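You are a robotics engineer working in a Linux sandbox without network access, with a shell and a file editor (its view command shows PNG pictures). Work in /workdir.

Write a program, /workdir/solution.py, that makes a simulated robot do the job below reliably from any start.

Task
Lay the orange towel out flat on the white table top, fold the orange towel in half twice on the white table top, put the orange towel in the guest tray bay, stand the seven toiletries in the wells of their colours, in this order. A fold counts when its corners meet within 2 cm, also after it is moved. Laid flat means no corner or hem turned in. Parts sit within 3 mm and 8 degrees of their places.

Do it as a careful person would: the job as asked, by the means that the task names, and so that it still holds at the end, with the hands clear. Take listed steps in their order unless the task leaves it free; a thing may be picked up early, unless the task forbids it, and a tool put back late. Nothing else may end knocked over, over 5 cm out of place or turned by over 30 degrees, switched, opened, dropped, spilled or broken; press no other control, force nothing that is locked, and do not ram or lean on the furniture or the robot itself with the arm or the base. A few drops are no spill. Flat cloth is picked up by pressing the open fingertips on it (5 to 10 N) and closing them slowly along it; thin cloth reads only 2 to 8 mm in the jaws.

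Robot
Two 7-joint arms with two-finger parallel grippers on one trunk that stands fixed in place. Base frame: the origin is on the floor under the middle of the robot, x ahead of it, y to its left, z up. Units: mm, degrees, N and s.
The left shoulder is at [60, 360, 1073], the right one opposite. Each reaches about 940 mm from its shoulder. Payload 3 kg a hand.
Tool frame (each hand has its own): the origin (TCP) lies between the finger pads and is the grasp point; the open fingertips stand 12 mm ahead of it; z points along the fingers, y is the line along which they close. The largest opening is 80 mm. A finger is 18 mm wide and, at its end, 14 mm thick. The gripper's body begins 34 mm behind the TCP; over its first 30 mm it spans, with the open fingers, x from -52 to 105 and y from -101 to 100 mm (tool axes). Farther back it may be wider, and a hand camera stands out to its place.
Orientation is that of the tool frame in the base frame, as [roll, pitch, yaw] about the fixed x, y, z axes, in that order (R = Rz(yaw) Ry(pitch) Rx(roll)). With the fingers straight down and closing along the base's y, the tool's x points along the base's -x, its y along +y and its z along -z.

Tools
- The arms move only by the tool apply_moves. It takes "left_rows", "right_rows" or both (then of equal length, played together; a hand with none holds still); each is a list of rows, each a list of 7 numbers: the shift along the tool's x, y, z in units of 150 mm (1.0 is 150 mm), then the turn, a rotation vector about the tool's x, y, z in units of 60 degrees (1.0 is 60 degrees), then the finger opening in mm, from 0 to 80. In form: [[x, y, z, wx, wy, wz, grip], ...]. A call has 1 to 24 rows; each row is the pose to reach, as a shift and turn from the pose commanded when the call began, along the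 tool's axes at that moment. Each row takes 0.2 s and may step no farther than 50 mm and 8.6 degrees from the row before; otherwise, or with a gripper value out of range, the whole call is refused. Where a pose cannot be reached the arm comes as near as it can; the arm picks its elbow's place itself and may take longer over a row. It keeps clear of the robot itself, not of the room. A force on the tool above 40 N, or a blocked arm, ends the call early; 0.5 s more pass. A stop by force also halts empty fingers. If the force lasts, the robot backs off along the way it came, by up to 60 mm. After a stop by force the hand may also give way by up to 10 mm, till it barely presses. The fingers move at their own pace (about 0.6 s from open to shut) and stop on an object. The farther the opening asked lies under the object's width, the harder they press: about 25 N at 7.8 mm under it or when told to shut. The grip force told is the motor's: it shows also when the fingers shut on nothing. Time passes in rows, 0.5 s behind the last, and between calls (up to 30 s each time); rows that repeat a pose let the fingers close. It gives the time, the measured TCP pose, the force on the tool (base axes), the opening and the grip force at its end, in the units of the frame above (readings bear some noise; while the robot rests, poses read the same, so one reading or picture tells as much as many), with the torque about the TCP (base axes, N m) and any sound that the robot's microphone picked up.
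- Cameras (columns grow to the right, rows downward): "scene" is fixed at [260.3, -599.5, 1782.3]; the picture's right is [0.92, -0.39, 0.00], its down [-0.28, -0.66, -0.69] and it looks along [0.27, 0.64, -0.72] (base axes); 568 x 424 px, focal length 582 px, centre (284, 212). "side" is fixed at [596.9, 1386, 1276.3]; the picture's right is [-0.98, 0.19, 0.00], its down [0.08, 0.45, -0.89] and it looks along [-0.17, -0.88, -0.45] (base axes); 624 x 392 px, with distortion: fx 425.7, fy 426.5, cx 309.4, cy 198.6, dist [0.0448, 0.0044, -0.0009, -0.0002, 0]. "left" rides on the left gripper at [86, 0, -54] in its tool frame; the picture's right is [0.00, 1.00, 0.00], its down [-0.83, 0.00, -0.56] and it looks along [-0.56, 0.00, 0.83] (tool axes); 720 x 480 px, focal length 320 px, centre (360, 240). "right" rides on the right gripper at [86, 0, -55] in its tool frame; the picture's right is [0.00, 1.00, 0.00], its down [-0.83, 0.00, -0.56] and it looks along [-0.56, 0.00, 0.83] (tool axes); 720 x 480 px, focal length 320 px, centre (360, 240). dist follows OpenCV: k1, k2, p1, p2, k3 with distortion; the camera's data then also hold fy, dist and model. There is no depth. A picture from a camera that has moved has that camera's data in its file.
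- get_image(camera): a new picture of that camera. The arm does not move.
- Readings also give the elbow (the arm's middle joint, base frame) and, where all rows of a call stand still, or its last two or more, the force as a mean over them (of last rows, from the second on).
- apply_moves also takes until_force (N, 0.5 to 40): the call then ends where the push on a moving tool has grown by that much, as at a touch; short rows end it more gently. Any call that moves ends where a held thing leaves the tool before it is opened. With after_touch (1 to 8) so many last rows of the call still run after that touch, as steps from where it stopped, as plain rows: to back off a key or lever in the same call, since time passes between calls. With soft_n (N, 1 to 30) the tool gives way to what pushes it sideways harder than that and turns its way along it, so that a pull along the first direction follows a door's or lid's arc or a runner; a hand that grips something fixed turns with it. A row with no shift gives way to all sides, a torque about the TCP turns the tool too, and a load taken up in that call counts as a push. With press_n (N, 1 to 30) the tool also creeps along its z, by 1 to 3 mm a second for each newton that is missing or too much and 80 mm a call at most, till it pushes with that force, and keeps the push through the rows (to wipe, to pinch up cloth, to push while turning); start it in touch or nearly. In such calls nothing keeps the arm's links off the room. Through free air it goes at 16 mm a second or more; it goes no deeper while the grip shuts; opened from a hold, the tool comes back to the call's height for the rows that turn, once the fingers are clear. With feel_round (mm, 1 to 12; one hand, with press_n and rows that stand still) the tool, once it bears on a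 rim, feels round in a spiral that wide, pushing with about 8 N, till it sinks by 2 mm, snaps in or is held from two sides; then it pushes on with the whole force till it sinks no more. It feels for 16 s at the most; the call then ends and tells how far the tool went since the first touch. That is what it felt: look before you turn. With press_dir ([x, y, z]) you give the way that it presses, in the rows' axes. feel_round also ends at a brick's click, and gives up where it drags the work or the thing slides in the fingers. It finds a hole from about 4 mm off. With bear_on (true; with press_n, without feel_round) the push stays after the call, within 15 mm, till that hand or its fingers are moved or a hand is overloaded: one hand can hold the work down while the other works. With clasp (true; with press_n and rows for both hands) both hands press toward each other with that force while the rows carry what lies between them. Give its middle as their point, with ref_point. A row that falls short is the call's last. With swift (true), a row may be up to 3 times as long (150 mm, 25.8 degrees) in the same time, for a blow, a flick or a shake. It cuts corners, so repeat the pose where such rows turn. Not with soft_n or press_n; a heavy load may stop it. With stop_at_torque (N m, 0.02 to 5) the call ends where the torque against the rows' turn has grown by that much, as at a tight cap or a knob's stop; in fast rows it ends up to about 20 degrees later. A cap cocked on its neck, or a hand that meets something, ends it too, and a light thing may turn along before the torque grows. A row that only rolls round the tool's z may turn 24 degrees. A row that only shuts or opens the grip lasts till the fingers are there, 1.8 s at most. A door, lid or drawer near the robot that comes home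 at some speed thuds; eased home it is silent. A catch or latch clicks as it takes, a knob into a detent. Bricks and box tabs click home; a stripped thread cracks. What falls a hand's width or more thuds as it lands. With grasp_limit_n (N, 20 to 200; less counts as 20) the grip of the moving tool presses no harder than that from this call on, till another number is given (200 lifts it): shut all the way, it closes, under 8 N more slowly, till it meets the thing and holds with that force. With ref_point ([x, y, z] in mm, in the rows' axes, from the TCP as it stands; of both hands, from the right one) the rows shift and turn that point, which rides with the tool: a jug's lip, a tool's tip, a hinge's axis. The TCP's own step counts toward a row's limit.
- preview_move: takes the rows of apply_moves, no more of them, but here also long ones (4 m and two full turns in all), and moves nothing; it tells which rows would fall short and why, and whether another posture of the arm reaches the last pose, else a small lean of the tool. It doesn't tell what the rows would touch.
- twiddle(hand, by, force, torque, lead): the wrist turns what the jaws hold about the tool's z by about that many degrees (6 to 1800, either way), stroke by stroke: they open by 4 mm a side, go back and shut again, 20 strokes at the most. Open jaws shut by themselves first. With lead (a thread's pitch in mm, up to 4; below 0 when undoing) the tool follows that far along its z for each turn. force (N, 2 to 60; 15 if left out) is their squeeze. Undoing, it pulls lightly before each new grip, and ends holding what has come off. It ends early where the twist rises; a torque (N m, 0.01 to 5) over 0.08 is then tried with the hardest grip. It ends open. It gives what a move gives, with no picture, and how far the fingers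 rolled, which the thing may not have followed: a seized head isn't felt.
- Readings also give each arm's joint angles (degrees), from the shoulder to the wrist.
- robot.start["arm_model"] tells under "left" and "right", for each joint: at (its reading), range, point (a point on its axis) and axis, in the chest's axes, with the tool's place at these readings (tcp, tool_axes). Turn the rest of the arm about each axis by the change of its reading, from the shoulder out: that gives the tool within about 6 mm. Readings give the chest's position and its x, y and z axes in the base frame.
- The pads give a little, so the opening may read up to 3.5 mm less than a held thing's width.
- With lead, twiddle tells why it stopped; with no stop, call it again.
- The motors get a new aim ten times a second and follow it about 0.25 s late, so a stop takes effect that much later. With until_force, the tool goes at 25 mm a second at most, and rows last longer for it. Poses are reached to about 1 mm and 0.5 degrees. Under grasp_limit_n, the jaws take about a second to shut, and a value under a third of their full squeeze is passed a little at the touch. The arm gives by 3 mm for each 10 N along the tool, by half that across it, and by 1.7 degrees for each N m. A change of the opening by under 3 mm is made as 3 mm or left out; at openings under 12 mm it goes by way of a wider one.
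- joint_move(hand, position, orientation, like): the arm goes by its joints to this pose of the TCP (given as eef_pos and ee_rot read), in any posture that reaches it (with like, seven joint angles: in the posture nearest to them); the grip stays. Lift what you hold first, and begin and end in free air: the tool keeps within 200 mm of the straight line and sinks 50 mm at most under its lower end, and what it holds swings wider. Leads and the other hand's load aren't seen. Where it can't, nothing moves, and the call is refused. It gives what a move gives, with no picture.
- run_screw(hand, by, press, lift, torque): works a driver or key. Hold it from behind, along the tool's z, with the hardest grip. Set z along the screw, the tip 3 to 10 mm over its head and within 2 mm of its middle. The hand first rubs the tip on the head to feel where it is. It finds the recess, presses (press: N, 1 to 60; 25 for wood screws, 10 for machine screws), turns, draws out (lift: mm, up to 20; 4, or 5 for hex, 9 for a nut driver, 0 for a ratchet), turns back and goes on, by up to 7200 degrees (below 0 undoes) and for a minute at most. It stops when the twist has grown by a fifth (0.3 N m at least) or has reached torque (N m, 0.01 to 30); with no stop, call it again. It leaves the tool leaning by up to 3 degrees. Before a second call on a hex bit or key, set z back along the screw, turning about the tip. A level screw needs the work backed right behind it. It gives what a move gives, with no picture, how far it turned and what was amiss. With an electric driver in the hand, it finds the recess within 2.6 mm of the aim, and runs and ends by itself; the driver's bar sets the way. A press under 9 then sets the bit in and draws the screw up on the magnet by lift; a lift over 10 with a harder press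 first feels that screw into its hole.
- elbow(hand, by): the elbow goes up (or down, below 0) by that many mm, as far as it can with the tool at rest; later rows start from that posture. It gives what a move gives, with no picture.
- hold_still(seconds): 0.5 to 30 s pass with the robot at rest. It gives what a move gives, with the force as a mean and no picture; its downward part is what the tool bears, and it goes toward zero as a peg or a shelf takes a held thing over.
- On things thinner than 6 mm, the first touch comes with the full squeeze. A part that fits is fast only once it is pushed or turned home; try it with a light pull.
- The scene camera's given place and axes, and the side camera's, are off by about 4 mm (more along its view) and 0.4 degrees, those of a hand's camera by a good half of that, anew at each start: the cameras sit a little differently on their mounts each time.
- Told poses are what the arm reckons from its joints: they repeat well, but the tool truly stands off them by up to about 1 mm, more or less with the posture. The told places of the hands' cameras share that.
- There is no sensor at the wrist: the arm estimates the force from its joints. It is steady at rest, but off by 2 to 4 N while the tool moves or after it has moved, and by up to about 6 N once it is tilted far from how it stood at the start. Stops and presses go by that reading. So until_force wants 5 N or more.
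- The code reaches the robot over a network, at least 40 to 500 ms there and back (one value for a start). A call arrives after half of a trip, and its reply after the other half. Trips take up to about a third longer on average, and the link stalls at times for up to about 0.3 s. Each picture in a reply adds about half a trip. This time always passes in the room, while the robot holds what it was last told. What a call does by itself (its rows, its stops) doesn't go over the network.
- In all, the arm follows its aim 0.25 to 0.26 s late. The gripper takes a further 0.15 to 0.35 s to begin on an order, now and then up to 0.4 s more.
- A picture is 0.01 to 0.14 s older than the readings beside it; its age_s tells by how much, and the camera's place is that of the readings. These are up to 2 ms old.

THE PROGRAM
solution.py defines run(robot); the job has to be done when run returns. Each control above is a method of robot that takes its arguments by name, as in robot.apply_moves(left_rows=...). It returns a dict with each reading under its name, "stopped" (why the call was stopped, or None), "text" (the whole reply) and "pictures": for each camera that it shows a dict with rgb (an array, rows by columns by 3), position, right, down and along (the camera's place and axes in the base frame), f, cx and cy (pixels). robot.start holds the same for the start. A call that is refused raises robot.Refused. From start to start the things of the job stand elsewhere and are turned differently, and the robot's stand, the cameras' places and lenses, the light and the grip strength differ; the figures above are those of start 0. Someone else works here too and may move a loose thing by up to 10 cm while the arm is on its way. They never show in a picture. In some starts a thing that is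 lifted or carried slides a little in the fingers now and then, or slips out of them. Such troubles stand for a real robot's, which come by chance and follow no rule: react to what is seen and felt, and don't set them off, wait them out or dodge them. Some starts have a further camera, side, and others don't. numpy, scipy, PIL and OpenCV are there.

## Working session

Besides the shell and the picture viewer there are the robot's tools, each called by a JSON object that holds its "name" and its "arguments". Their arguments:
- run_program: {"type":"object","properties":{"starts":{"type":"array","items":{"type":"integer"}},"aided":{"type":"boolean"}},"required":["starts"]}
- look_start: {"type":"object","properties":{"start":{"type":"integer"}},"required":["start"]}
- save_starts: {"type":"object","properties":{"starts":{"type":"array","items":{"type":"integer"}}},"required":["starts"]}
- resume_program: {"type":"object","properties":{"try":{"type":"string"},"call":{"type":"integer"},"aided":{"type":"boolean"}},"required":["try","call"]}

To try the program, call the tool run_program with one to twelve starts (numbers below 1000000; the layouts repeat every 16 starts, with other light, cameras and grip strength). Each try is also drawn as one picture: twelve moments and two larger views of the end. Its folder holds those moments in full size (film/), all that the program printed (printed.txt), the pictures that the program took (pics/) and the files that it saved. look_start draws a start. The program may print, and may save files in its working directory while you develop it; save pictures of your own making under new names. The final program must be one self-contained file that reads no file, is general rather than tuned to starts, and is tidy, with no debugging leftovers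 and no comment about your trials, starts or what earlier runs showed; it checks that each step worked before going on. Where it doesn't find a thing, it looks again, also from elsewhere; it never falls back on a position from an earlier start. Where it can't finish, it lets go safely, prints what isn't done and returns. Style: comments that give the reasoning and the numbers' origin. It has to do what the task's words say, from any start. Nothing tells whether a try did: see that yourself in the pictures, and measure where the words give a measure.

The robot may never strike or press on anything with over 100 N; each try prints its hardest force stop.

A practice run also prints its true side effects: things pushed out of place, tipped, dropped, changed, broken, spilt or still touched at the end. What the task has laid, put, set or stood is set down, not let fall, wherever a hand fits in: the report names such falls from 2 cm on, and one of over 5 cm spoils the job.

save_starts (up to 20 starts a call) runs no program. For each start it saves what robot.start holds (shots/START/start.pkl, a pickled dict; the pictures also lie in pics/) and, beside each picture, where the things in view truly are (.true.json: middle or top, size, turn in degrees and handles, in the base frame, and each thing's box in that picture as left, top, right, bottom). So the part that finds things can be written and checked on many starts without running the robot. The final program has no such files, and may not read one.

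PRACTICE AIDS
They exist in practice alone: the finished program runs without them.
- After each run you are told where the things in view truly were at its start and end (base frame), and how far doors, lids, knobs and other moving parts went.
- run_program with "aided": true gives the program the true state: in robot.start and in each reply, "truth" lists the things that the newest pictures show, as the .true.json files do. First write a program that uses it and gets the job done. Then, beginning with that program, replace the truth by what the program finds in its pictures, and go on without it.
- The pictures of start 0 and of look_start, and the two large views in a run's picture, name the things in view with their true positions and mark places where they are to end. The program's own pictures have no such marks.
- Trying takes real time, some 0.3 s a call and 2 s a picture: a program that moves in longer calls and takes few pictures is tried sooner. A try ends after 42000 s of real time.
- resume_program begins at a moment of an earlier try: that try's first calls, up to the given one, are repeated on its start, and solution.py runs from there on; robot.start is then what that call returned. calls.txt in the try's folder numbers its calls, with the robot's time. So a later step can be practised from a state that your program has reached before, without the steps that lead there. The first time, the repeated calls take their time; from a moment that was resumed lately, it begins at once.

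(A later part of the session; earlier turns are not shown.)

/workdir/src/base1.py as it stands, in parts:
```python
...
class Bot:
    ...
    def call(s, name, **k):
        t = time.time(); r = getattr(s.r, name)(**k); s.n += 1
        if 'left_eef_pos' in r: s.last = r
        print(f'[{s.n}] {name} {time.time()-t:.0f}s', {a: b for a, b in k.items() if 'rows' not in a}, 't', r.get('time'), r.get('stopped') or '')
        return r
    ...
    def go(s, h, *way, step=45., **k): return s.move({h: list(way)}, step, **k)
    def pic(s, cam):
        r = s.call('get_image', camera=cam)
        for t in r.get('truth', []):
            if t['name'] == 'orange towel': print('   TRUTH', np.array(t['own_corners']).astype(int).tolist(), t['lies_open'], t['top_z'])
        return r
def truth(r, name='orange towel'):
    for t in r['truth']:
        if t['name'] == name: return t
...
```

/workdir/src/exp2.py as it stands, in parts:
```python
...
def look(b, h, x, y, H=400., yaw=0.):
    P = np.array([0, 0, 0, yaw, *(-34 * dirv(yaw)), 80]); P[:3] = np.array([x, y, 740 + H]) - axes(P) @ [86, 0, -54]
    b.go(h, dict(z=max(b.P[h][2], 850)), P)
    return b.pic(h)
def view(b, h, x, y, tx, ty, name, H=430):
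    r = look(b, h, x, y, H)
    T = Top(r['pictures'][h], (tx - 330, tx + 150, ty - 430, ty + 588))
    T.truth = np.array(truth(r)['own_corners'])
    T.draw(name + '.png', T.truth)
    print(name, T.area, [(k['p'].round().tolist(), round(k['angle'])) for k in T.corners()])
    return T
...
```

```bash
cd /workdir && sed -n '/^def run/,$p' solution.py; ls runs; tail -30 runs/010_start5/calls.txt
```

```text
def run(robot):
    b = Bot(robot)
    tx, ty = 565, 40
    b.go('left', dict(xy=(556, 480), z=900, yaw=-90, lean=(0, -25), g=80))
    h = 'right'; w = 72; z = 768
    q = np.array([556, 118 + 22.])
    b.go(h, dict(xy=q, z=z + 70, yaw=180, g=w), dict(z=z + 35), dict(z=z + 15), dict(z=z + 7), dict(z=z + 3), dict(z=z + 1))
    b.go(h, dict(g=w), dict(g=w), press_n=7)
    b.go(h, *[dict(xy=q + [0, (w - g) / 2], g=g) for g in np.linspace(w, 14, 8)[1:]], dict(g=0), press_n=7)
    b.pic('right'); K = corners(b)
    y0 = b.P[h][1]
    b.go(h, dict(xy=(556, y0 + 10), z=800), dict(xy=(556, y0 + 130), z=950), dict(xy=(556, y0 + 190), z=1030), step=30)
    b.pic('right'); b.pic('side')
    b.go('left', dict(xy=(450, 480), z=1000, yaw=0))
    bx, by = 440, -218
    b.go(h, dict(xy=(556, 100), z=1060, yaw=150), dict(xy=(bx + 125, by), z=1040, yaw=90), step=30)
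    b.call('hold_still', seconds=1)
    b.pic('right'); b.pic('side')
    b.go(h, dict(xy=(bx + 122, by), z=985), dict(xy=(bx + 90, by), z=950), dict(xy=(bx - 70, by), z=810), dict(xy=(bx - 90, by), z=792), step=20)
    b.pic('right')
    b.go(h, dict(g=45), dict(z=810), dict(z=860))
    r = look(b, h, bx + 30, by, 280)
    b.call('hold_still', seconds=.5)
    # the gripper's shape
    b.move({'right': [dict(xy=(450, -150), z=1000, yaw=90, lean=(0, 0), g=80)], 'left': [dict(xy=(450, 200), z=1050, yaw=-90, lean=(0, -50))]})
    for yaw in (90, 0, 180):
        b.go('right', dict(yaw=yaw)); b.pic('left')
002_start8
003_start8
004_start1
004_start5
004_start8
005_start5
006_start5
007_start5
008_start5
009_start5
010_start5
011_start5
53 121.9 s hold_still
54 122.0 s get_image
55 127.1 s apply_moves
56 130.1 s apply_moves
57 132.3 s apply_moves
58 132.4 s get_image
59 135.6 s apply_moves
60 135.7 s get_image
61 135.9 s get_image
62 136.1 s get_image
63 138.9 s apply_moves
64 139.0 s get_image
65 139.1 s get_image
66 141.7 s apply_moves
67 144.1 s apply_moves
68 147.7 s apply_moves
69 147.8 s get_image
70 149.0 s hold_still
71 153.0 s apply_moves
72 155.4 s apply_moves
73 155.5 s get_image
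74 158.4 s apply_moves
75 158.5 s get_image
76 158.7 s get_image
77 161.5 s apply_moves
78 161.6 s get_image
79 163.5 s apply_moves
80 165.3 s apply_moves
81 165.4 s get_image
82 166.6 s hold_still
```

View /workdir/start0/pics/000_scene.png

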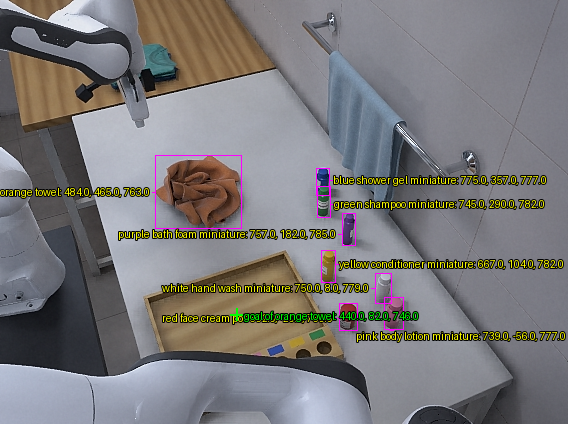

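```bash
cd /workdir && cat mont.py; ls runs/010_start5/pics runs/011_start5/pics runs/010_start5; cat runs/011_start5/printed.txt | head -80; cat shots/5/pics/000_scene.true.json
```

```text
import sys,cv2,numpy as np,glob,os
# usage: mont.py out cols width files...
out,cols,w=sys.argv[1],int(sys.argv[2]),int(sys.argv[3])
fs=[]
for a in sys.argv[4:]: fs+=sorted(glob.glob(a))
ims=[]
for f in fs:
    im=cv2.imread(f); h=int(round(im.shape[0]*w/im.shape[1])); im=cv2.resize(im,(w,h),interpolation=cv2.INTER_AREA if w<im.shape[1] else cv2.INTER_CUBIC)
    p=f.split('/'); lab=(p[1][:3]+'s'+p[1].split('start')[-1]+' ' if p[0]=='runs' else '')+os.path.basename(f)[:-4]
    cv2.putText(im,lab,(3,14),0,0.5,(0,0,0),3); cv2.putText(im,lab,(3,14),0,0.5,(0,255,255),1); ims.append(im)
rows=[]
for i in range(0,len(ims),cols):
    r=ims[i:i+cols]; H=max(x.shape[0] for x in r)
    r=[np.pad(x,((0,H-x.shape[0]),(0,0),(0,0))) for x in r]+[np.zeros((H,w,3),np.uint8)]*(cols-len(r))
    rows.append(np.hstack(r))
cv2.imwrite(out,np.vstack(rows),[cv2.IMWRITE_JPEG_QUALITY,90]); print(len(fs),np.vstack(rows).shape)
runs/010_start5:
a.png
b.png
calls.txt
film
film.png
pics
printed.txt
solution.py

runs/010_start5/pics:
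078_left.json
078_left.png
083_left.json
083_left.png
086_left.json
086_left.png
087_right.json
087_right.png
088_side.json
088_side.png
090_left.json
090_left.png
091_right.json
091_right.png
096_left.json
096_left.png
101_left.json
101_left.png
103_left.json
103_left.png
104_side.json
104_side.png
107_left.json
107_left.png
110_left.json
110_left.png

runs/011_start5/pics:
119_right.json
119_right.png
120_left.json
120_left.png
122_right.json
122_right.png
123_side.json
123_side.png
128_right.json
128_right.png
129_side.json
129_side.png
132_right.json
132_right.png
135_right.json
135_right.png
140_left.json
140_left.png
142_left.json
142_left.png
144_left.json
144_left.png
[1] apply_moves 3s {} t 169.8 
     left [556.6, 480.4, 900.3, -89.9, 0.3, -25.0] F [0.5, -1.4, 0.3] gap 79.9 0.1 [2, 14, -23, 128, 37, 54, -136]
[2] apply_moves 7s {} t 174.6 
     right [556.2, 139.8, 770.0, 179.9, 0.1, 0.3] F [1.0, -0.6, 1.0] gap 72.5 0.5 [26, 54, 23, 86, -27, 45, -120]
[3] apply_moves 6s {'press_n': 7} t 175.6 
     right [556.2, 140.3, 766.6, 180.0, 0.1, 0.1] F [-2.7, -0.6, 1.9] gap 72.4 0.2 [26, 55, 23, 86, -27, 45, -120]
[4] apply_moves 15s {'press_n': 7} t 178.0 
     right [557.4, 168.9, 765.7, 180.2, 0.2, 0.0] F [2.1, -1.6, 6.8] gap 7.7 34.9 [29, 59, 23, 78, -27, 48, -120]
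[5] get_image 1s {'camera': 'right'} t None 
   TRUTH [[619, 120, 744], [622, 120, 754], [591, 125, 774], [606, 125, 778]] 0.25 789.0
[6] get_image 2s {'camera': 'left'} t None 
   TRUTH [[619, 120, 744], [622, 120, 754], [591, 125, 774], [606, 125, 778]] 0.25 789.0
[7] apply_moves 18s {} t 181.3 
     right [555.9, 342.0, 1003.1, 179.9, 14.0, 20.2] F [0.2, -1.6, -3.0] gap 7.0 32.8 [41, 56, 27, 54, -27, 50, -115]
[8] get_image 1s {'camera': 'right'} t None 
   TRUTH [[624, 118, 745], [626, 119, 756], [597, 301, 1003], [612, 303, 1008]] 0.26 1023.0
[9] get_image 1s {'camera': 'side'} t None 
   TRUTH [[624, 118, 745], [626, 119, 756], [597, 301, 1003], [612, 302, 1008]] 0.26 1023.0
[10] apply_moves 32s {} t 187.3 
     left [450.9, 480.3, 1000.5, 0.2, 0.1, 0.1] F [1.2, -1.1, 0.5] gap 79.9 0.1 [-145, 29, 128, 148, -28, 54, 5]
[11] apply_moves 23s {} t 191.9 
     right [564.8, -233.0, 1055.7, 90.0, -3.0, -4.5] F [0.5, 1.2, 0.2] gap 6.8 31.8 [3, -2, 12, 122, -4, 64, -73]
[12] hold_still 10s {'seconds': 1} t 193.5 
[13] get_image 1s {'camera': 'right'} t None 
   TRUTH [[639, -50, 743], [639, -58, 744], [526, -263, 1042], [529, -282, 1043]] 0.24 1074.0
[14] get_image 2s {'camera': 'side'} t None 
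   TRUTH [[639, -50, 743], [639, -58, 744], [526, -263, 1042], [529, -282, 1043]] 0.23 1074.0
[15] apply_moves 26s {} t 198.2 
     right [336.5, -249.8, 820.8, 89.8, -2.9, -4.5] F [0.1, 0.1, 0.5] gap 6.8 32.0 [6, -3, 16, 171, -8, 16, -60]
[16] get_image 1s {'camera': 'right'} t None 
   TRUTH [[640, -55, 743], [636, -65, 743], [302, -290, 811], [309, -306, 808]] 0.33 839.0
[17] apply_moves 6s {} t 200.2 
     right [340.5, -244.2, 888.4, 89.8, -4.7, -5.2] F [-1.3, -1.0, -1.1] gap 44.8 0.0 [12, -19, 14, 169, 3, 36, -68]
[18] apply_moves 2s {} t 203.8 
     right [504.1, -241.1, 946.9, -1.7, -37.0, -3.6] F [-1.3, 0.7, -1.0] gap 79.9 0.0 [4, 17, 10, 114, 2, 86, 15]
[19] get_image 1s {'camera': 'right'} t None 
   TRUTH [[637, -61, 743], [633, -69, 743], [303, -322, 771], [311, -322, 784]] 0.35 813.0
[20] hold_still 1s {'seconds': 0.5} t 205.1 
[21] apply_moves 3s {} t 208.7 
     right [447.3, -166.9, 1017.3, 89.8, -2.9, -4.5] F [0.0, -0.1, -1.6] gap 79.9 0.1 [10, -14, 17, 141, 2, 57, -64]
     left [450.7, 200.1, 1049.6, -90.0, 0.1, -50.0] F [-0.2, -2.6, 0.7] gap 79.9 0.1 [-101, 64, 106, 155, -18, 38, -64]
[22] apply_moves 1s {} t 209.5 
     right [447.4, -167.2, 1017.2, 89.7, -3.0, -4.4] F [0.5, -0.7, -1.4] gap 79.9 0.1 [10, -14, 17, 141, 2, 57, -64]
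[23] get_image 1s {'camera': 'left'} t None 
   TRUTH [[637, -61, 743], [633, -69, 743], [303, -322, 771], [311, -322, 784]] 0.35 813.0
[24] apply_moves 2s {} t 212.6 
     right [447.4, -167.2, 1017.4, -0.3, -2.9, -4.2] F [-0.6, -0.8, 0.1] gap 79.9 0.2 [1, -15, 26, 141, 5, 57, 23]
[25] get_image 1s {'camera': 'left'} t None 
   TRUTH [[637, -61, 743], [633, -69, 743], [303, -322, 771], [311, -322, 784]] 0.35 813.0
[26] apply_moves 3s {} t 218.2 
     right [447.4, -167.0, 1017.0, 180.0, -3.1, -4.4] F [-0.5, -0.1, 0.3] gap 79.9 0.0 [22, -13, 6, 141, -2, 57, -152]
[27] get_image 0s {'camera': 'left'} t None 
   TRUTH [[637, -61, 743], [633, -69, 743], [303, -322, 771], [311, -322, 784]] 0.35 813.0
{"time_s": 0.0, "things": [{"name": "orange towel", "centre": [497.0, 103.0, 764.0], "corners": [[390.0, 167.0, 750.0], [473.0, -4.0, 754.0], [610.0, 105.0, 761.0], [567.0, 233.0, 743.0]], "top_z": 819.0, "own_corners": [[428.0, 78.0, 743.0], [514.0, -4.0, 743.0], [567.0, 233.0, 743.0], [391.0, 96.0, 743.0]], "lies_open": 0.24, "box": [241, 184, 320, 253]}, {"name": "white table top", "top": [565.0, 40.0, 740.0], "size": [1180.0, 640.0], "yaw": -90.0}, {"name": "guest tray bay", "top": [440.0, -218.0, 746.0], "size": [210.0, 314.0], "yaw": -90.0}, {"name": "green shampoo miniature", "centre": [753.0, -338.0, 782.0], "size": [28.0, 28.0, 84.0], "yaw": -30.0, "tilt": 0, "foot_top_z": [740.0, 824.0], "box": [186, 105, 197, 128]}, {"name": "yellow conditioner miniature", "centre": [803.0, -104.0, 782.0], "size": [28.0, 28.0, 84.0], "yaw": -153.0, "tilt": 0, "foot_top_z": [740.0, 824.0], "box": [169, 153, 181, 178]}, {"name": "blue shower gel miniature", "centre": [732.0, 40.0, 777.0], "size": [32.0, 32.0, 74.0], "yaw": 66.0, "tilt": 0, "foot_top_z": [740.0, 814.0], "box": [192, 187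, 205, 210]}, {"name": "pink body lotion miniature", "centre": [702.0, -223.0, 777.0], "size": [32.0, 32.0, 74.0], "yaw": -153.0, "tilt": 0, "foot_top_z": [740.0, 814.0], "box": [202, 128, 209, 149]}, {"name": "purple bath foam miniature", "centre": [773.0, -182.0, 785.0], "size": [25.0, 25.0, 89.0], "yaw": -51.0, "tilt": 0, "foot_top_z": [740.0, 829.0], "box": [180, 135, 190, 160]}, {"name": "white hand wash miniature", "centre": [596.0, -59.0, 779.0], "size": [28.0, 28.0, 78.0], "yaw": -47.0, "tilt": 0, "foot_top_z": [740.0, 818.0], "box": [241, 160, 248, 183]}, {"name": "red face cream pot", "centre": [818.0, -257.0, 765.0], "size": [34.0, 34.0, 50.0], "yaw": 159.0, "tilt": 0, "foot_top_z": [740.0, 790.0], "box": [166, 128, 178, 146]}, {"name": "bamboo guest tray", "centre": [440.0, -250.0, 753.0], "size": [290.0, 330.0, 26.0], "yaw": -90.0, "tilt": 0, "foot_top_z": [740.0, 766.0], "box": [242, 101, 342, 169]}, {"name": "hand towel", "centre": [832.0, -6.0, 965.0], "corners": [[819.0, 141.0, 1072.0], [820.0, -142.0, 1070.0], [839.0, -152.0, 894.0], [845.0, 140.0, 1066.0]], "top_z": 1087.0, "own_corners": [[837.0, -146.0, 828.0], [844.0, 135.0, 835.0], [824.0, 127.0, 853.0], [824.0, -144.0, 859.0]], "lies_open": 0.08, "box": [136, 74, 170, 213]}]}
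```

```bash
cd /workdir && python3 mont.py v/m.jpg 3 600 runs/010_start5/pics/096_left.png runs/010_start5/pics/101_left.png runs/010_start5/pics/104_side.png runs/010_start5/pics/110_left.png runs/011_start5/pics/119_right.png runs/011_start5/pics/120_left.png runs/011_start5/pics/140_left.png runs/011_start5/pics/142_left.png runs/011_start5/pics/135_right.png; sed -n '/^def run/,$p' runs/010_start5/solution.py
```

```text
9 (1200, 1800, 3)
def run(robot):
    b = Bot(robot)
    tx, ty = 565, 40
    K = corners(b)
    hem(b, hem_spots(K[2], K[1], np.array([1, 0])))
    K = corners(b)
    S = dict(left=-1, right=1); E = dict(left=K[3], right=K[0])
    def W(*pts): return {h: [dict(xy=(E[h][0] + x, E[h][1] + S[h] * 20), z=z, yaw=S[h] * 90) for x, z in pts] for h in HANDS}
    b.move(W((-270, 785), (-200, 850), (-140, 870)), step=30)
    K = corners(b); b.pic('right'); b.pic('side'); E = dict(left=K[3], right=K[0])
    b.move(W((-80, 835), (-35, 790), (-25, 778)), step=25)
    b.pic('left'); b.pic('right')
    b.move({h: [dict(g=25), dict(z=800), dict(z=860)] for h in HANDS})
    park(b)
    T = view(b, 'left', 620, ty + 310, tx, ty, 'a', H=380)
    b.call('hold_still', seconds=.5)
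    # second fold
    K = T.truth[:, :2].astype(float)
    xs = T.c[T.c[:, 1] > K[3][1] - 30, 0]; xm = (xs.min() + xs.max()) / 2; print('xm', xm)
    hem(b, {'left': (np.array([xm, (K[2][1] + K[3][1]) / 2 - 14]), 0)}, w=56, z=759)
    K = corners(b)
    ye = (K[0][1] + K[1][1]) / 2; y0 = b.P['left'][1]
    b.go('left', dict(xy=(xm, y0 - 20), z=790), dict(xy=(xm, y0 - 130), z=890), dict(xy=(xm, ye + 220), z=930), step=30)
    K = corners(b); b.pic('side'); ye = (K[0][1] + K[1][1]) / 2
    b.go('left', dict(xy=(xm, ye + 110), z=860), dict(xy=(xm, ye + 35), z=800), dict(xy=(xm, ye + 25), z=788), step=25)
    b.pic('left')
    b.go('left', dict(g=30), dict(z=810), dict(z=860))
    T = view(b, 'left', xm + 20, ye + 110, tx, ty, 'b', H=280)
    b.call('hold_still', seconds=.5)
```

View /workdir/v/m.jpg

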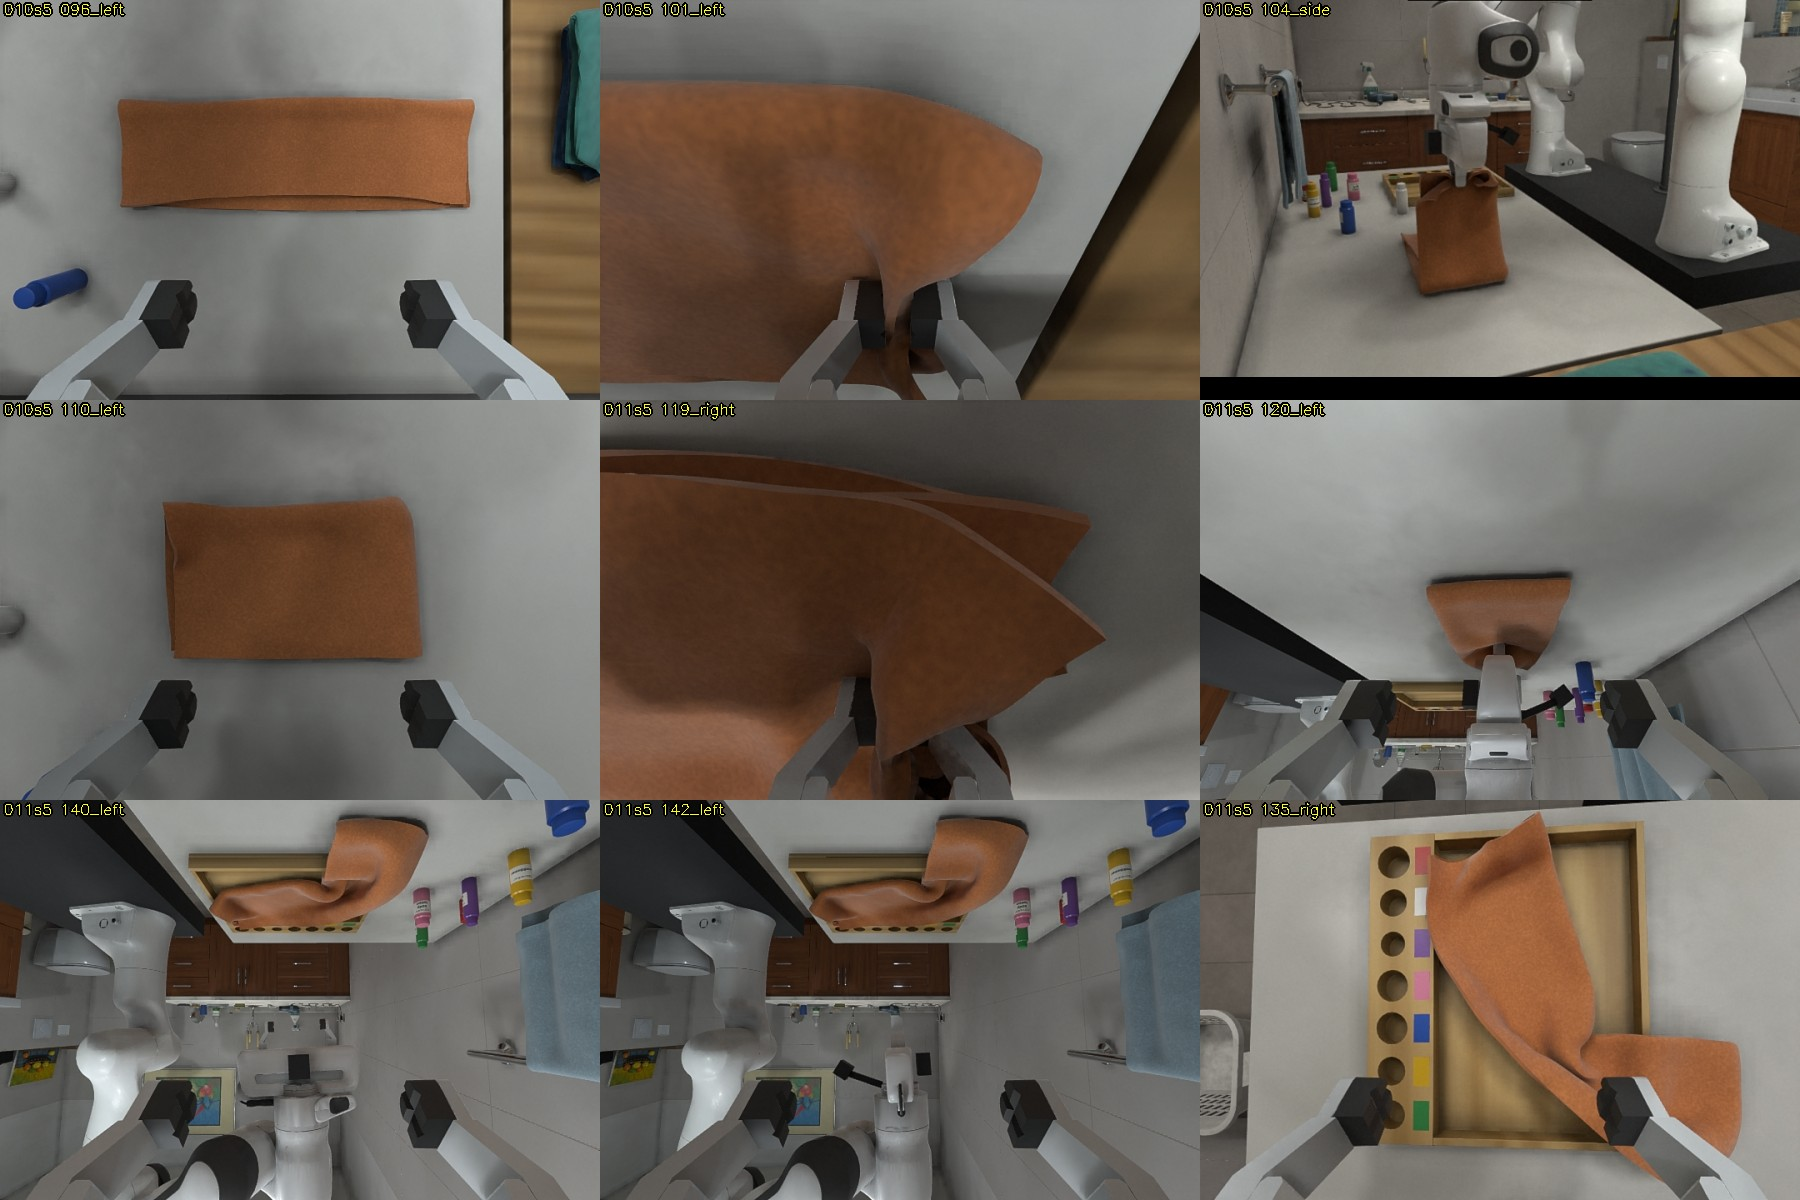

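```bash
cd /workdir && cat > src/exp3.py <<'EOF'
def corners(b, cam='left'):
    return np.array(truth(b.pic(cam))['own_corners'])[:, :2].astype(float)
EOF
cat src/base1.py src/see0.py src/exp2.py src/exp3.py > solution.py && cat >> solution.py <<'EOF'
def run(robot):
    b = Bot(robot)
    tx, ty = 565, 40
    b.go('right', dict(xy=(400, -560), z=1000, yaw=0))
    T = view(b, 'left', 576, 240, tx, ty, 'a', H=280)
    print(T.c.min(0), T.c.max(0))
    ye = T.c[:, 1].max() - 4; xm = 556
    h = 'left'; w = 60; z = 770
    q = np.array([xm, ye - 14.])
    b.go(h, dict(xy=q, z=z + 70, yaw=0, g=w), dict(z=z + 35), dict(z=z + 15), dict(z=z + 7), dict(z=z + 3), dict(z=z + 1))
    b.go(h, dict(g=w), dict(g=w), dict(g=w), press_n=7)
    b.pic(h)
    b.go(h, dict(g=w), dict(g=0), dict(g=0), press_n=7)
    b.pic(h); b.pic('side')
    y0 = b.P[h][1]
    b.go(h, dict(xy=(xm, y0 - 10), z=800), dict(xy=(xm, y0 - 130), z=950), dict(xy=(xm, y0 - 190), z=1030), step=30)
    b.pic(h); b.pic('side')
    bx, by = 440, -218
    b.go(h, dict(xy=(556, 100), z=1060, yaw=30), dict(xy=(bx + 125, by), z=1040, yaw=60), step=30)
    b.go(h, dict(yaw=90 - 180))
    b.call('hold_still', seconds=1)
    b.pic(h); b.pic('side')
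    b.go(h, dict(xy=(bx + 122, by), z=985), dict(xy=(bx + 90, by), z=950), dict(xy=(bx - 70, by), z=810), dict(xy=(bx - 100, by), z=785), step=20)
    b.pic(h)
    b.go(h, dict(g=40), dict(z=810), dict(z=860))
    r = look(b, h, bx + 30, by, 280, -45)
    b.call('hold_still', seconds=.5)
EOF
```

```text
(no output)
```

{"name": "resume_program", "arguments": {"try": "010_start5", "call": 82, "aided": true}}

```text
start 5: the program ran to its end; ended at 208 s after 23 calls; force stops 0; side effects: none; picture: runs/012_start5/film.png
truly, at the start (base frame, mm): orange towel middle [497.0, 103.0, 764.0], its own corners [[428.0, 78.0, 743.0], [514.0, -4.0, 743.0], [567.0, 233.0, 743.0], [391.0, 96.0, 743.0]], 24% lying open; white table top top [565.0, 40.0, 740.0], turned -90.0 degrees; guest tray bay top [440.0, -218.0, 746.0], turned -90.0 degrees; green shampoo miniature middle [753.0, -338.0, 782.0], turned -30.0 degrees; yellow conditioner miniature middle [803.0, -104.0, 782.0], turned -153.0 degrees; blue shower gel miniature middle [732.0, 40.0, 777.0], turned 66.0 degrees; pink body lotion miniature middle [702.0, -223.0, 777.0], turned -153.0 degrees; purple bath foam miniature middle [773.0, -182.0, 785.0], turned -51.0 degrees; white hand wash miniature middle [596.0, -59.0, 779.0], turned -47.0 degrees; red face cream pot middle [818.0, -257.0, 765.0], turned 159.0 degrees; bamboo guest tray middle [440.0, -250.0, 753.0], turned -90.0 degrees; hand towel middle [832.0, -6.0, 965.0], its own corners [[837.0, -146.0, 828.0], [844.0, 135.0, 835.0], [824.0, 127.0, 853.0], [824.0, -144.0, 859.0]], 8% lying open
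truly, at the end (base frame, mm): orange towel middle [442.0, -204.0, 762.0], its own corners [[577.0, -278.0, 749.0], [569.0, -257.0, 749.0], [564.0, -238.0, 749.0], [535.0, -240.0, 749.0]], 27% lying open; white table top top [565.0, 40.0, 740.0], turned -90.0 degrees; guest tray bay top [440.0, -218.0, 746.0], turned -90.0 degrees; green shampoo miniature middle [753.0, -338.0, 782.0], turned -30.0 degrees; yellow conditioner miniature middle [803.0, -104.0, 782.0], turned -153.0 degrees; blue shower gel miniature middle [732.0, 40.0, 777.0], turned 66.0 degrees; pink body lotion miniature middle [702.0, -223.0, 777.0], turned -153.0 degrees; purple bath foam miniature middle [773.0, -182.0, 785.0], turned -51.0 degrees; white hand wash miniature middle [596.0, -59.0, 779.0], turned -47.0 degrees; red face cream pot middle [818.0, -257.0, 765.0], turned 159.0 degrees; bamboo guest tray middle [440.0, -250.0, 753.0], turned -90.0 degrees
1]
[5] apply_moves 4s {'press_n': 7} t 176.3 
     left [557.4, 345.6, 765.9, 0.0, -0.1, -0.2] F [-0.1, -0.2, 3.3] gap 59.9 0.1 [28, 30, -22, 134, 32, 21, -22]
[6] get_image 1s {'camera': 'left'} t None 
   TRUTH [[628, 125, 743], [631, 125, 750], [625, 115, 754], [631, 122, 766]] 0.27 784.0
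[7] apply_moves 21s {'press_n': 7} t 182.5 
     left [558.2, 345.1, 766.5, -0.1, 0.1, -0.1] F [0.1, -0.7, 6.5] gap 7.9 18.8 [28, 30, -22, 134, 32, 20, -22]
[8] get_image 1s {'camera': 'left'} t None 
   TRUTH [[627, 136, 744], [631, 136, 752], [623, 127, 756], [629, 142, 768]] 0.25 791.0
[9] get_image 1s {'camera': 'side'} t None 
   TRUTH [[627, 136, 744], [631, 136, 752], [623, 127, 756], [629, 142, 768]] 0.25 791.0
[10] apply_moves 15s {} t 186.0 
     left [554.5, 154.3, 1026.1, 0.0, -0.0, 0.2] F [1.5, -0.4, -0.6] gap 7.7 17.7 [52, 1, -30, 124, 0, 55, 22]
[11] get_image 1s {'camera': 'left'} t None 
   TRUTH [[623, 141, 778], [607, 137, 779], [592, 137, 779], [596, 127, 804]] 0.07 1028.0
[12] get_image 1s {'camera': 'side'} t None 
   TRUTH [[624, 163, 777], [610, 162, 778], [594, 154, 778], [599, 144, 804]] 0.07 1028.0
[13] apply_moves 22s {} t 190.6 
     left [564.7, -218.8, 1034.8, 60.1, 1.3, -1.2] F [1.6, -1.1, 0.6] gap 7.4 16.7 [61, 47, -22, 57, 16, 77, 103]
[14] apply_moves 17s {} t 195.4 
     left [564.3, -218.4, 1034.8, -89.8, 1.3, -1.1] F [1.2, 0.1, -0.4] gap 7.0 15.6 [49, 45, 0, 58, 0, 76, -41]
[15] hold_still 5s {'seconds': 1} t 197.0 
[16] get_image 1s {'camera': 'left'} t None 
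   TRUTH [[567, -279, 781], [566, -258, 782], [564, -245, 782], [552, -250, 808]] 0.07 1037.0
[17] get_image 1s {'camera': 'side'} t None 
   TRUTH [[568, -280, 782], [567, -259, 783], [565, -246, 783], [553, -251, 808]] 0.07 1037.0
[18] apply_moves 18s {} t 201.7 
     left [340.4, -217.4, 780.7, -89.9, -0.0, 0.1] F [1.6, -2.0, 1.5] gap 7.0 15.1 [63, 41, 1, 105, -2, 34, -25]
[19] get_image 1s {'camera': 'left'} t None 
   TRUTH [[577, -278, 749], [569, -257, 749], [564, -238, 749], [535, -240, 749]] 0.26 786.0
[20] apply_moves 7s {} t 204.4 
     left [339.4, -218.6, 853.9, -89.9, -0.1, 0.2] F [0.5, 0.2, 1.6] gap 40.1 0.0 [62, 33, 2, 106, -2, 42, -25]
[21] apply_moves 2s {} t 206.6 
     left [451.0, -238.2, 901.4, -58.1, -16.9, 17.2] F [0.1, -0.4, 0.6] gap 70.0 0.2 [56, 70, -3, 29, 7, 105, -3]
[22] get_image 1s {'camera': 'left'} t None 
   TRUTH [[577, -278, 749], [569, -257, 749], [564, -238, 749], [535, -240, 749]] 0.27 785.0
[23] hold_still 1s {'seconds': 0.5} t 207.9
```

```bash
cd /workdir && ls runs/012_start5/pics/*.png; python3 mont.py v/m.jpg 3 600 "runs/012_start5/pics/*.png"
```

```text
runs/012_start5/pics/117_left.png
runs/012_start5/pics/121_left.png
runs/012_start5/pics/123_left.png
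runs/012_start5/pics/124_side.png
runs/012_start5/pics/127_left.png
runs/012_start5/pics/128_side.png
runs/012_start5/pics/133_left.png
runs/012_start5/pics/134_side.png
runs/012_start5/pics/136_left.png
runs/012_start5/pics/139_left.png
10 (1600, 1800, 3)
```

View /workdir/v/m.jpg

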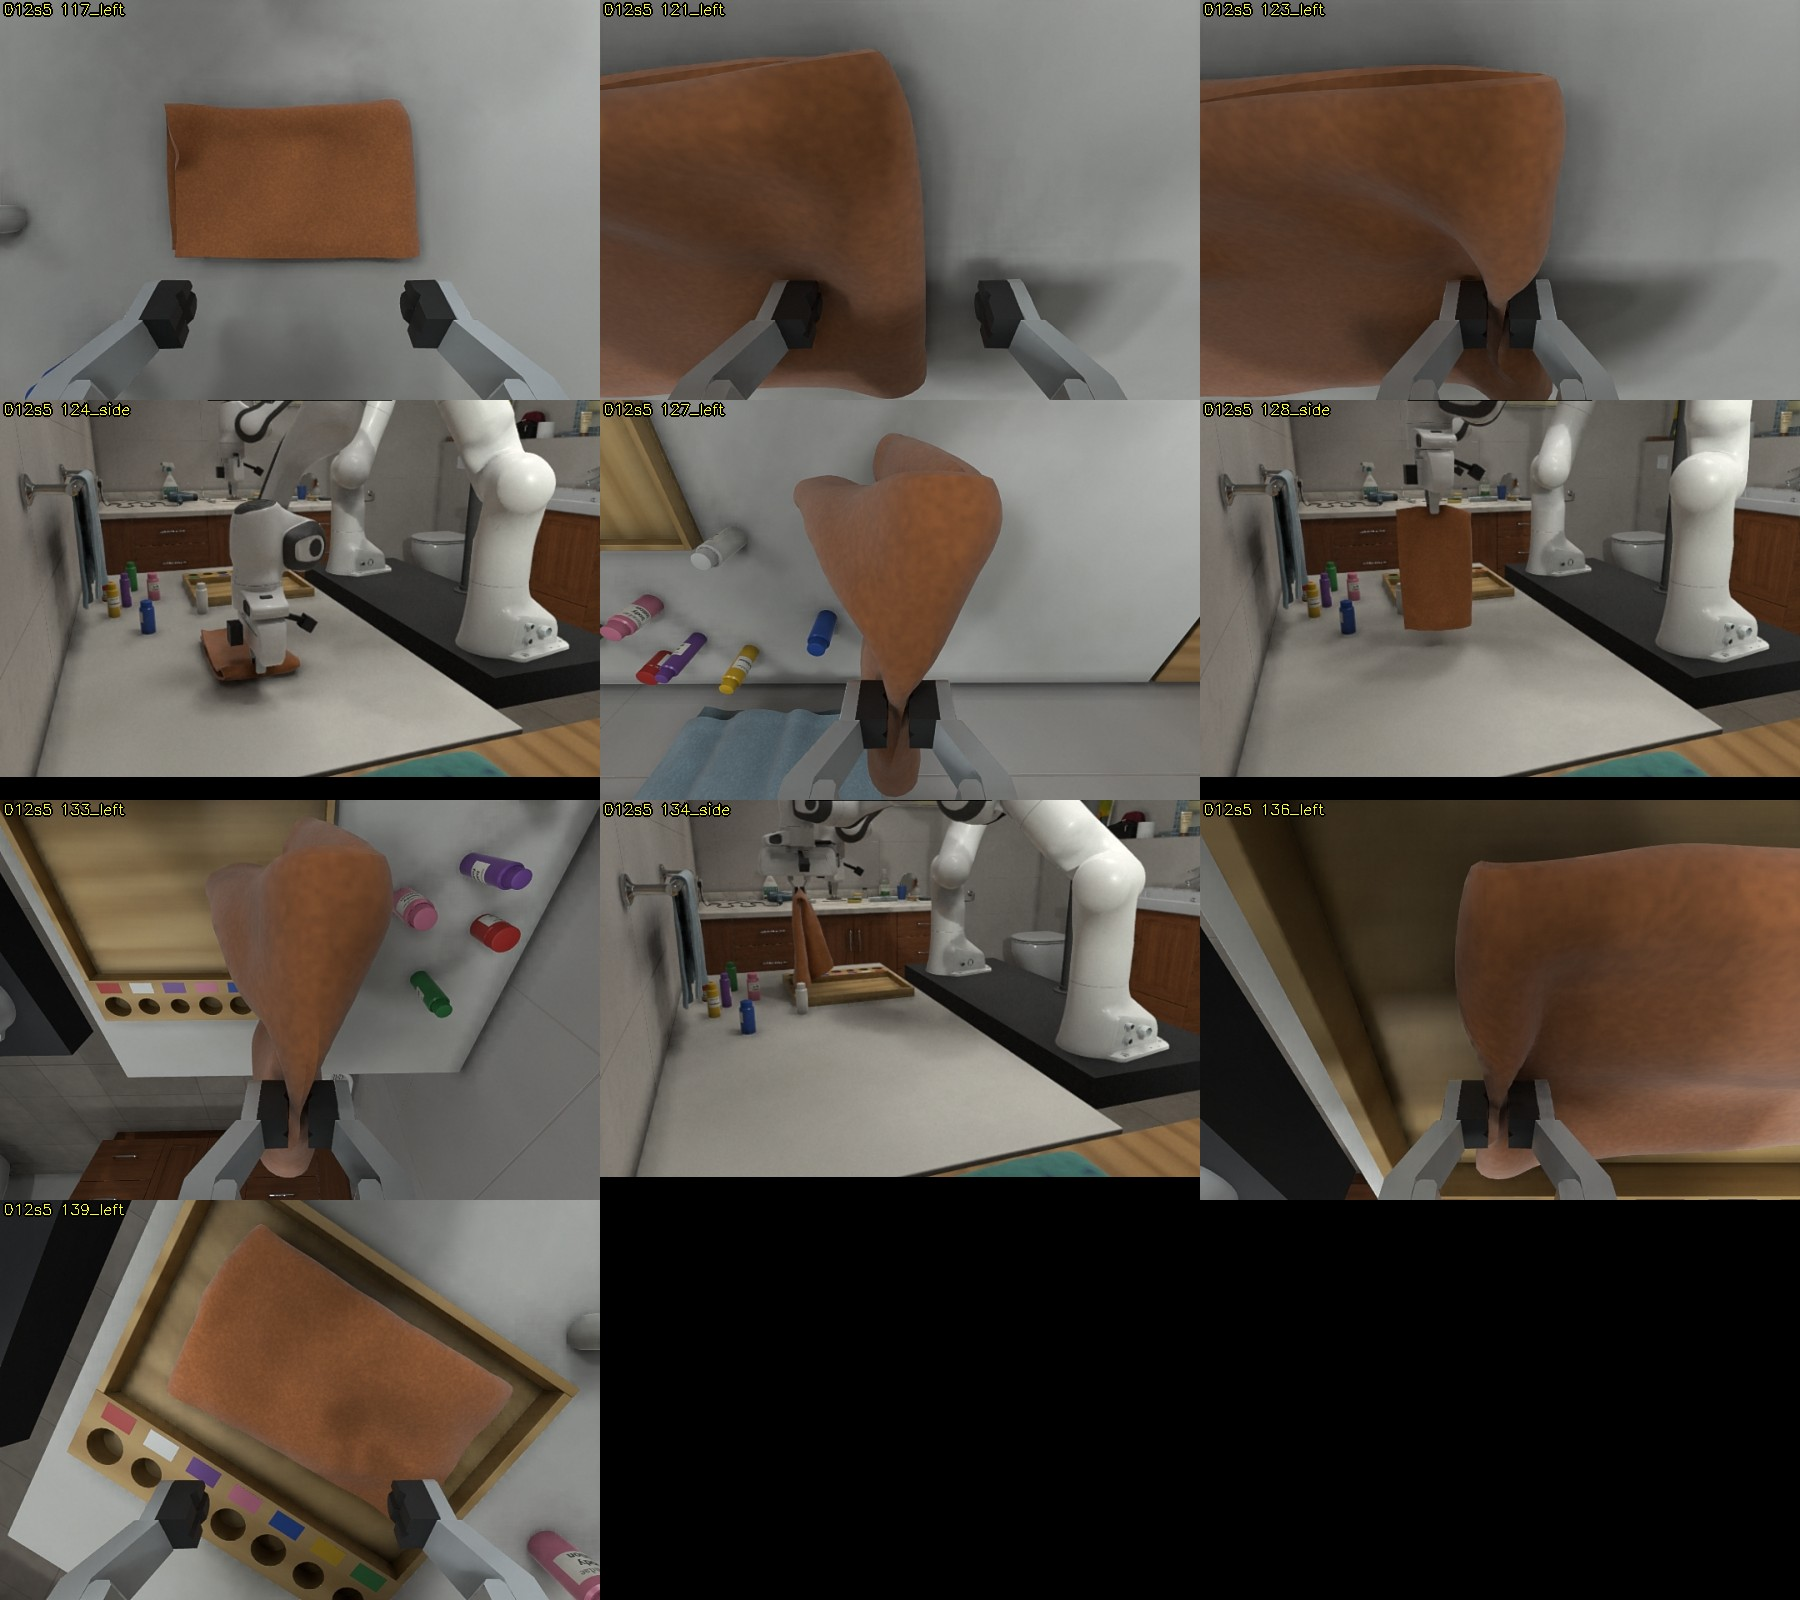

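```bash
cd /workdir && cat >> src/exp3.py <<'EOF'
def tip_pose(e, u, yaw, g, th, dz=0):
    """inner fingertip's inner edge at e (3D); u: from outside into the packet"""
    s, c = np.sin(np.radians(th)), np.cos(np.radians(th))
    return np.array([*(e[:2] - (12 * s + g / 2 * c) * u), e[2] + 12 * c - g / 2 * s + dz, yaw, *(th * u), g])
EOF
cat src/base1.py src/see0.py src/exp2.py src/exp3.py > solution.py && cat >> solution.py <<'EOF'
def run(robot):
    b = Bot(robot)
    b.go('left', dict(xy=(400, 620), z=1000, yaw=0))
    h = 'right'; w = 76; u = np.array([0, 1.]); e = np.array([556, 118 + 56, 753.]); yaw = 180
    th = lambda g: np.degrees(np.arcsin(13 / (g + 14)))
    b.go(h, *[tip_pose(e, u, yaw, w, th(w), dz) for dz in (80, 35, 15, 7, 3, 1, 0, -1)])
    b.pic(h)
    b.go(h, *[tip_pose(e, u, yaw, g, th(g), -1) for g in np.linspace(w, 46, 7)[1:]])
    b.pic(h)
    b.go(h, *[tip_pose(e, u, yaw, g, th(g), -1) for g in np.linspace(46, 26, 5)[1:]])
    b.pic(h)
    P = tip_pose(e, u, yaw, 20, th(20), -1); P[6] = 0
    b.go(h, P, P, P)
    b.pic(h)
    y0 = b.P[h][1]
    b.go(h, dict(xy=(556, y0 + 10), z=800, lean=(0, 15)), dict(xy=(556, y0 + 100), z=950))
    b.pic('right'); b.pic('side')
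EOF
```

```text
(no output)
```

{"name": "resume_program", "arguments": {"try": "010_start5", "call": 82, "aided": true}}

```text
start 5: the program ran to its end; ended at 182 s after 12 calls; force stops 0; side effects: gt towel is still touched; picture: runs/013_start5/film.png
truly, at the start (base frame, mm): orange towel middle [497.0, 103.0, 764.0], its own corners [[428.0, 78.0, 743.0], [514.0, -4.0, 743.0], [567.0, 233.0, 743.0], [391.0, 96.0, 743.0]], 24% lying open; white table top top [565.0, 40.0, 740.0], turned -90.0 degrees; guest tray bay top [440.0, -218.0, 746.0], turned -90.0 degrees; green shampoo miniature middle [753.0, -338.0, 782.0], turned -30.0 degrees; yellow conditioner miniature middle [803.0, -104.0, 782.0], turned -153.0 degrees; blue shower gel miniature middle [732.0, 40.0, 777.0], turned 66.0 degrees; pink body lotion miniature middle [702.0, -223.0, 777.0], turned -153.0 degrees; purple bath foam miniature middle [773.0, -182.0, 785.0], turned -51.0 degrees; white hand wash miniature middle [596.0, -59.0, 779.0], turned -47.0 degrees; red face cream pot middle [818.0, -257.0, 765.0], turned 159.0 degrees; bamboo guest tray middle [440.0, -250.0, 753.0], turned -90.0 degrees; hand towel middle [832.0, -6.0, 965.0], its own corners [[837.0, -146.0, 828.0], [844.0, 135.0, 835.0], [824.0, 127.0, 853.0], [824.0, -144.0, 859.0]], 8% lying open
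truly, at the end (base frame, mm): orange towel middle [564.0, 261.0, 863.0], its own corners [[613.0, 222.0, 940.0], [618.0, 226.0, 946.0], [609.0, 225.0, 950.0], [623.0, 240.0, 977.0]], 7% lying open; white table top top [565.0, 40.0, 740.0], turned -90.0 degrees; green shampoo miniature middle [753.0, -338.0, 782.0], turned -30.0 degrees; yellow conditioner miniature middle [803.0, -104.0, 782.0], turned -153.0 degrees; blue shower gel miniature middle [732.0, 40.0, 777.0], turned 66.0 degrees; pink body lotion miniature middle [702.0, -223.0, 777.0], turned -153.0 degrees; purple bath foam miniature middle [773.0, -182.0, 785.0], turned -51.0 degrees; white hand wash miniature middle [596.0, -59.0, 779.0], turned -47.0 degrees; red face cream pot middle [818.0, -257.0, 765.0], turned 159.0 degrees; folded pyjama top middle [487.0, 793.0, 771.0], turned -89.0 degrees; hand towel middle [832.0, -6.0, 965.0], its own corners [[837.0, -146.0, 828.0], [844.0, 135.0, 835.0], [824.0, 127.0, 853.0], [824.0, -144.0, 859.0]], 8% lying open
[1] apply_moves 2s {} t 169.2 
     left [399.9, 619.9, 1000.1, -0.2, 0.0, 0.1] F [-0.1, -0.5, 1.8] gap 79.9 0.1 [14, -24, -51, 146, -24, 52, -20]
[2] apply_moves 10s {} t 174.4 
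     right [556.6, 134.7, 760.1, 179.9, 0.2, 8.6] F [0.5, -1.6, 3.0] gap 76.3 0.1 [24, 53, 22, 92, -20, 33, -126]
[3] get_image 1s {'camera': 'right'} t None 
   TRUTH [[628, 125, 743], [631, 125, 750], [625, 115, 754], [630, 122, 766]] 0.27 783.0
[4] apply_moves 10s {} t 176.3 
     right [556.5, 148.3, 760.2, 180.0, 0.3, 12.7] F [-0.1, -3.2, 1.3] gap 45.4 0.2 [23, 54, 24, 92, -20, 29, -127]
[5] get_image 1s {'camera': 'right'} t None 
   TRUTH [[625, 123, 743], [629, 123, 751], [619, 112, 755], [627, 120, 767]] 0.26 788.0
[6] apply_moves 6s {} t 177.9 
     right [556.3, 157.7, 760.9, 180.1, 0.2, 18.7] F [0.0, -1.5, 3.0] gap 25.4 1.4 [20, 56, 28, 94, -18, 24, -130]
[7] get_image 1s {'camera': 'right'} t None 
   TRUTH [[617, 122, 743], [620, 122, 749], [609, 116, 750], [622, 122, 776]] 0.25 797.0
[8] apply_moves 9s {} t 179.9 
     right [555.8, 160.5, 763.0, 180.2, -0.1, 22.7] F [1.4, -2.0, 5.3] gap 12.4 33.8 [17, 57, 30, 95, -18, 20, -133]
[9] get_image 1s {'camera': 'right'} t None 
   TRUTH [[611, 125, 743], [615, 126, 748], [605, 123, 751], [617, 124, 778]] 0.24 799.0
[10] apply_moves 10s {} t 181.8 
     right [555.4, 260.2, 950.0, 180.1, 2.6, 3.4] F [-0.6, -1.7, 1.3] gap 11.5 30.2 [38, 55, 24, 56, -21, 68, -121]
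[11] get_image 1s {'camera': 'right'} t None 
   TRUTH [[613, 222, 940], [618, 226, 946], [609, 225, 950], [623, 239, 977]] 0.07 982.0
[12] get_image 1s {'camera': 'side'} t None 
   TRUTH [[612, 221, 941], [618, 225, 947], [609, 224, 951], [623, 239, 978]] 0.07 982.0
```

```bash
cd /workdir && cat runs/013_start5/printed.txt | head -20; python3 mont.py v/m.jpg 3 500 "runs/013_start5/pics/*.png"
```

```text
[1] apply_moves 2s {} t 169.2 
     left [399.9, 619.9, 1000.1, -0.2, 0.0, 0.1] F [-0.1, -0.5, 1.8] gap 79.9 0.1 [14, -24, -51, 146, -24, 52, -20]
[2] apply_moves 10s {} t 174.4 
     right [556.6, 134.7, 760.1, 179.9, 0.2, 8.6] F [0.5, -1.6, 3.0] gap 76.3 0.1 [24, 53, 22, 92, -20, 33, -126]
[3] get_image 1s {'camera': 'right'} t None 
   TRUTH [[628, 125, 743], [631, 125, 750], [625, 115, 754], [630, 122, 766]] 0.27 783.0
[4] apply_moves 10s {} t 176.3 
     right [556.5, 148.3, 760.2, 180.0, 0.3, 12.7] F [-0.1, -3.2, 1.3] gap 45.4 0.2 [23, 54, 24, 92, -20, 29, -127]
[5] get_image 1s {'camera': 'right'} t None 
   TRUTH [[625, 123, 743], [629, 123, 751], [619, 112, 755], [627, 120, 767]] 0.26 788.0
[6] apply_moves 6s {} t 177.9 
     right [556.3, 157.7, 760.9, 180.1, 0.2, 18.7] F [0.0, -1.5, 3.0] gap 25.4 1.4 [20, 56, 28, 94, -18, 24, -130]
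[7] get_image 1s {'camera': 'right'} t None 
   TRUTH [[617, 122, 743], [620, 122, 749], [609, 116, 750], [622, 122, 776]] 0.25 797.0
[8] apply_moves 9s {} t 179.9 
     right [555.8, 160.5, 763.0, 180.2, -0.1, 22.7] F [1.4, -2.0, 5.3] gap 12.4 33.8 [17, 57, 30, 95, -18, 20, -133]
[9] get_image 1s {'camera': 'right'} t None 
   TRUTH [[611, 125, 743], [615, 126, 748], [605, 123, 751], [617, 124, 778]] 0.24 799.0
[10] apply_moves 10s {} t 181.8 
     right [555.4, 260.2, 950.0, 180.1, 2.6, 3.4] F [-0.6, -1.7, 1.3] gap 11.5 30.2 [38, 55, 24, 56, -21, 68, -121]
6 (666, 1500, 3)
```

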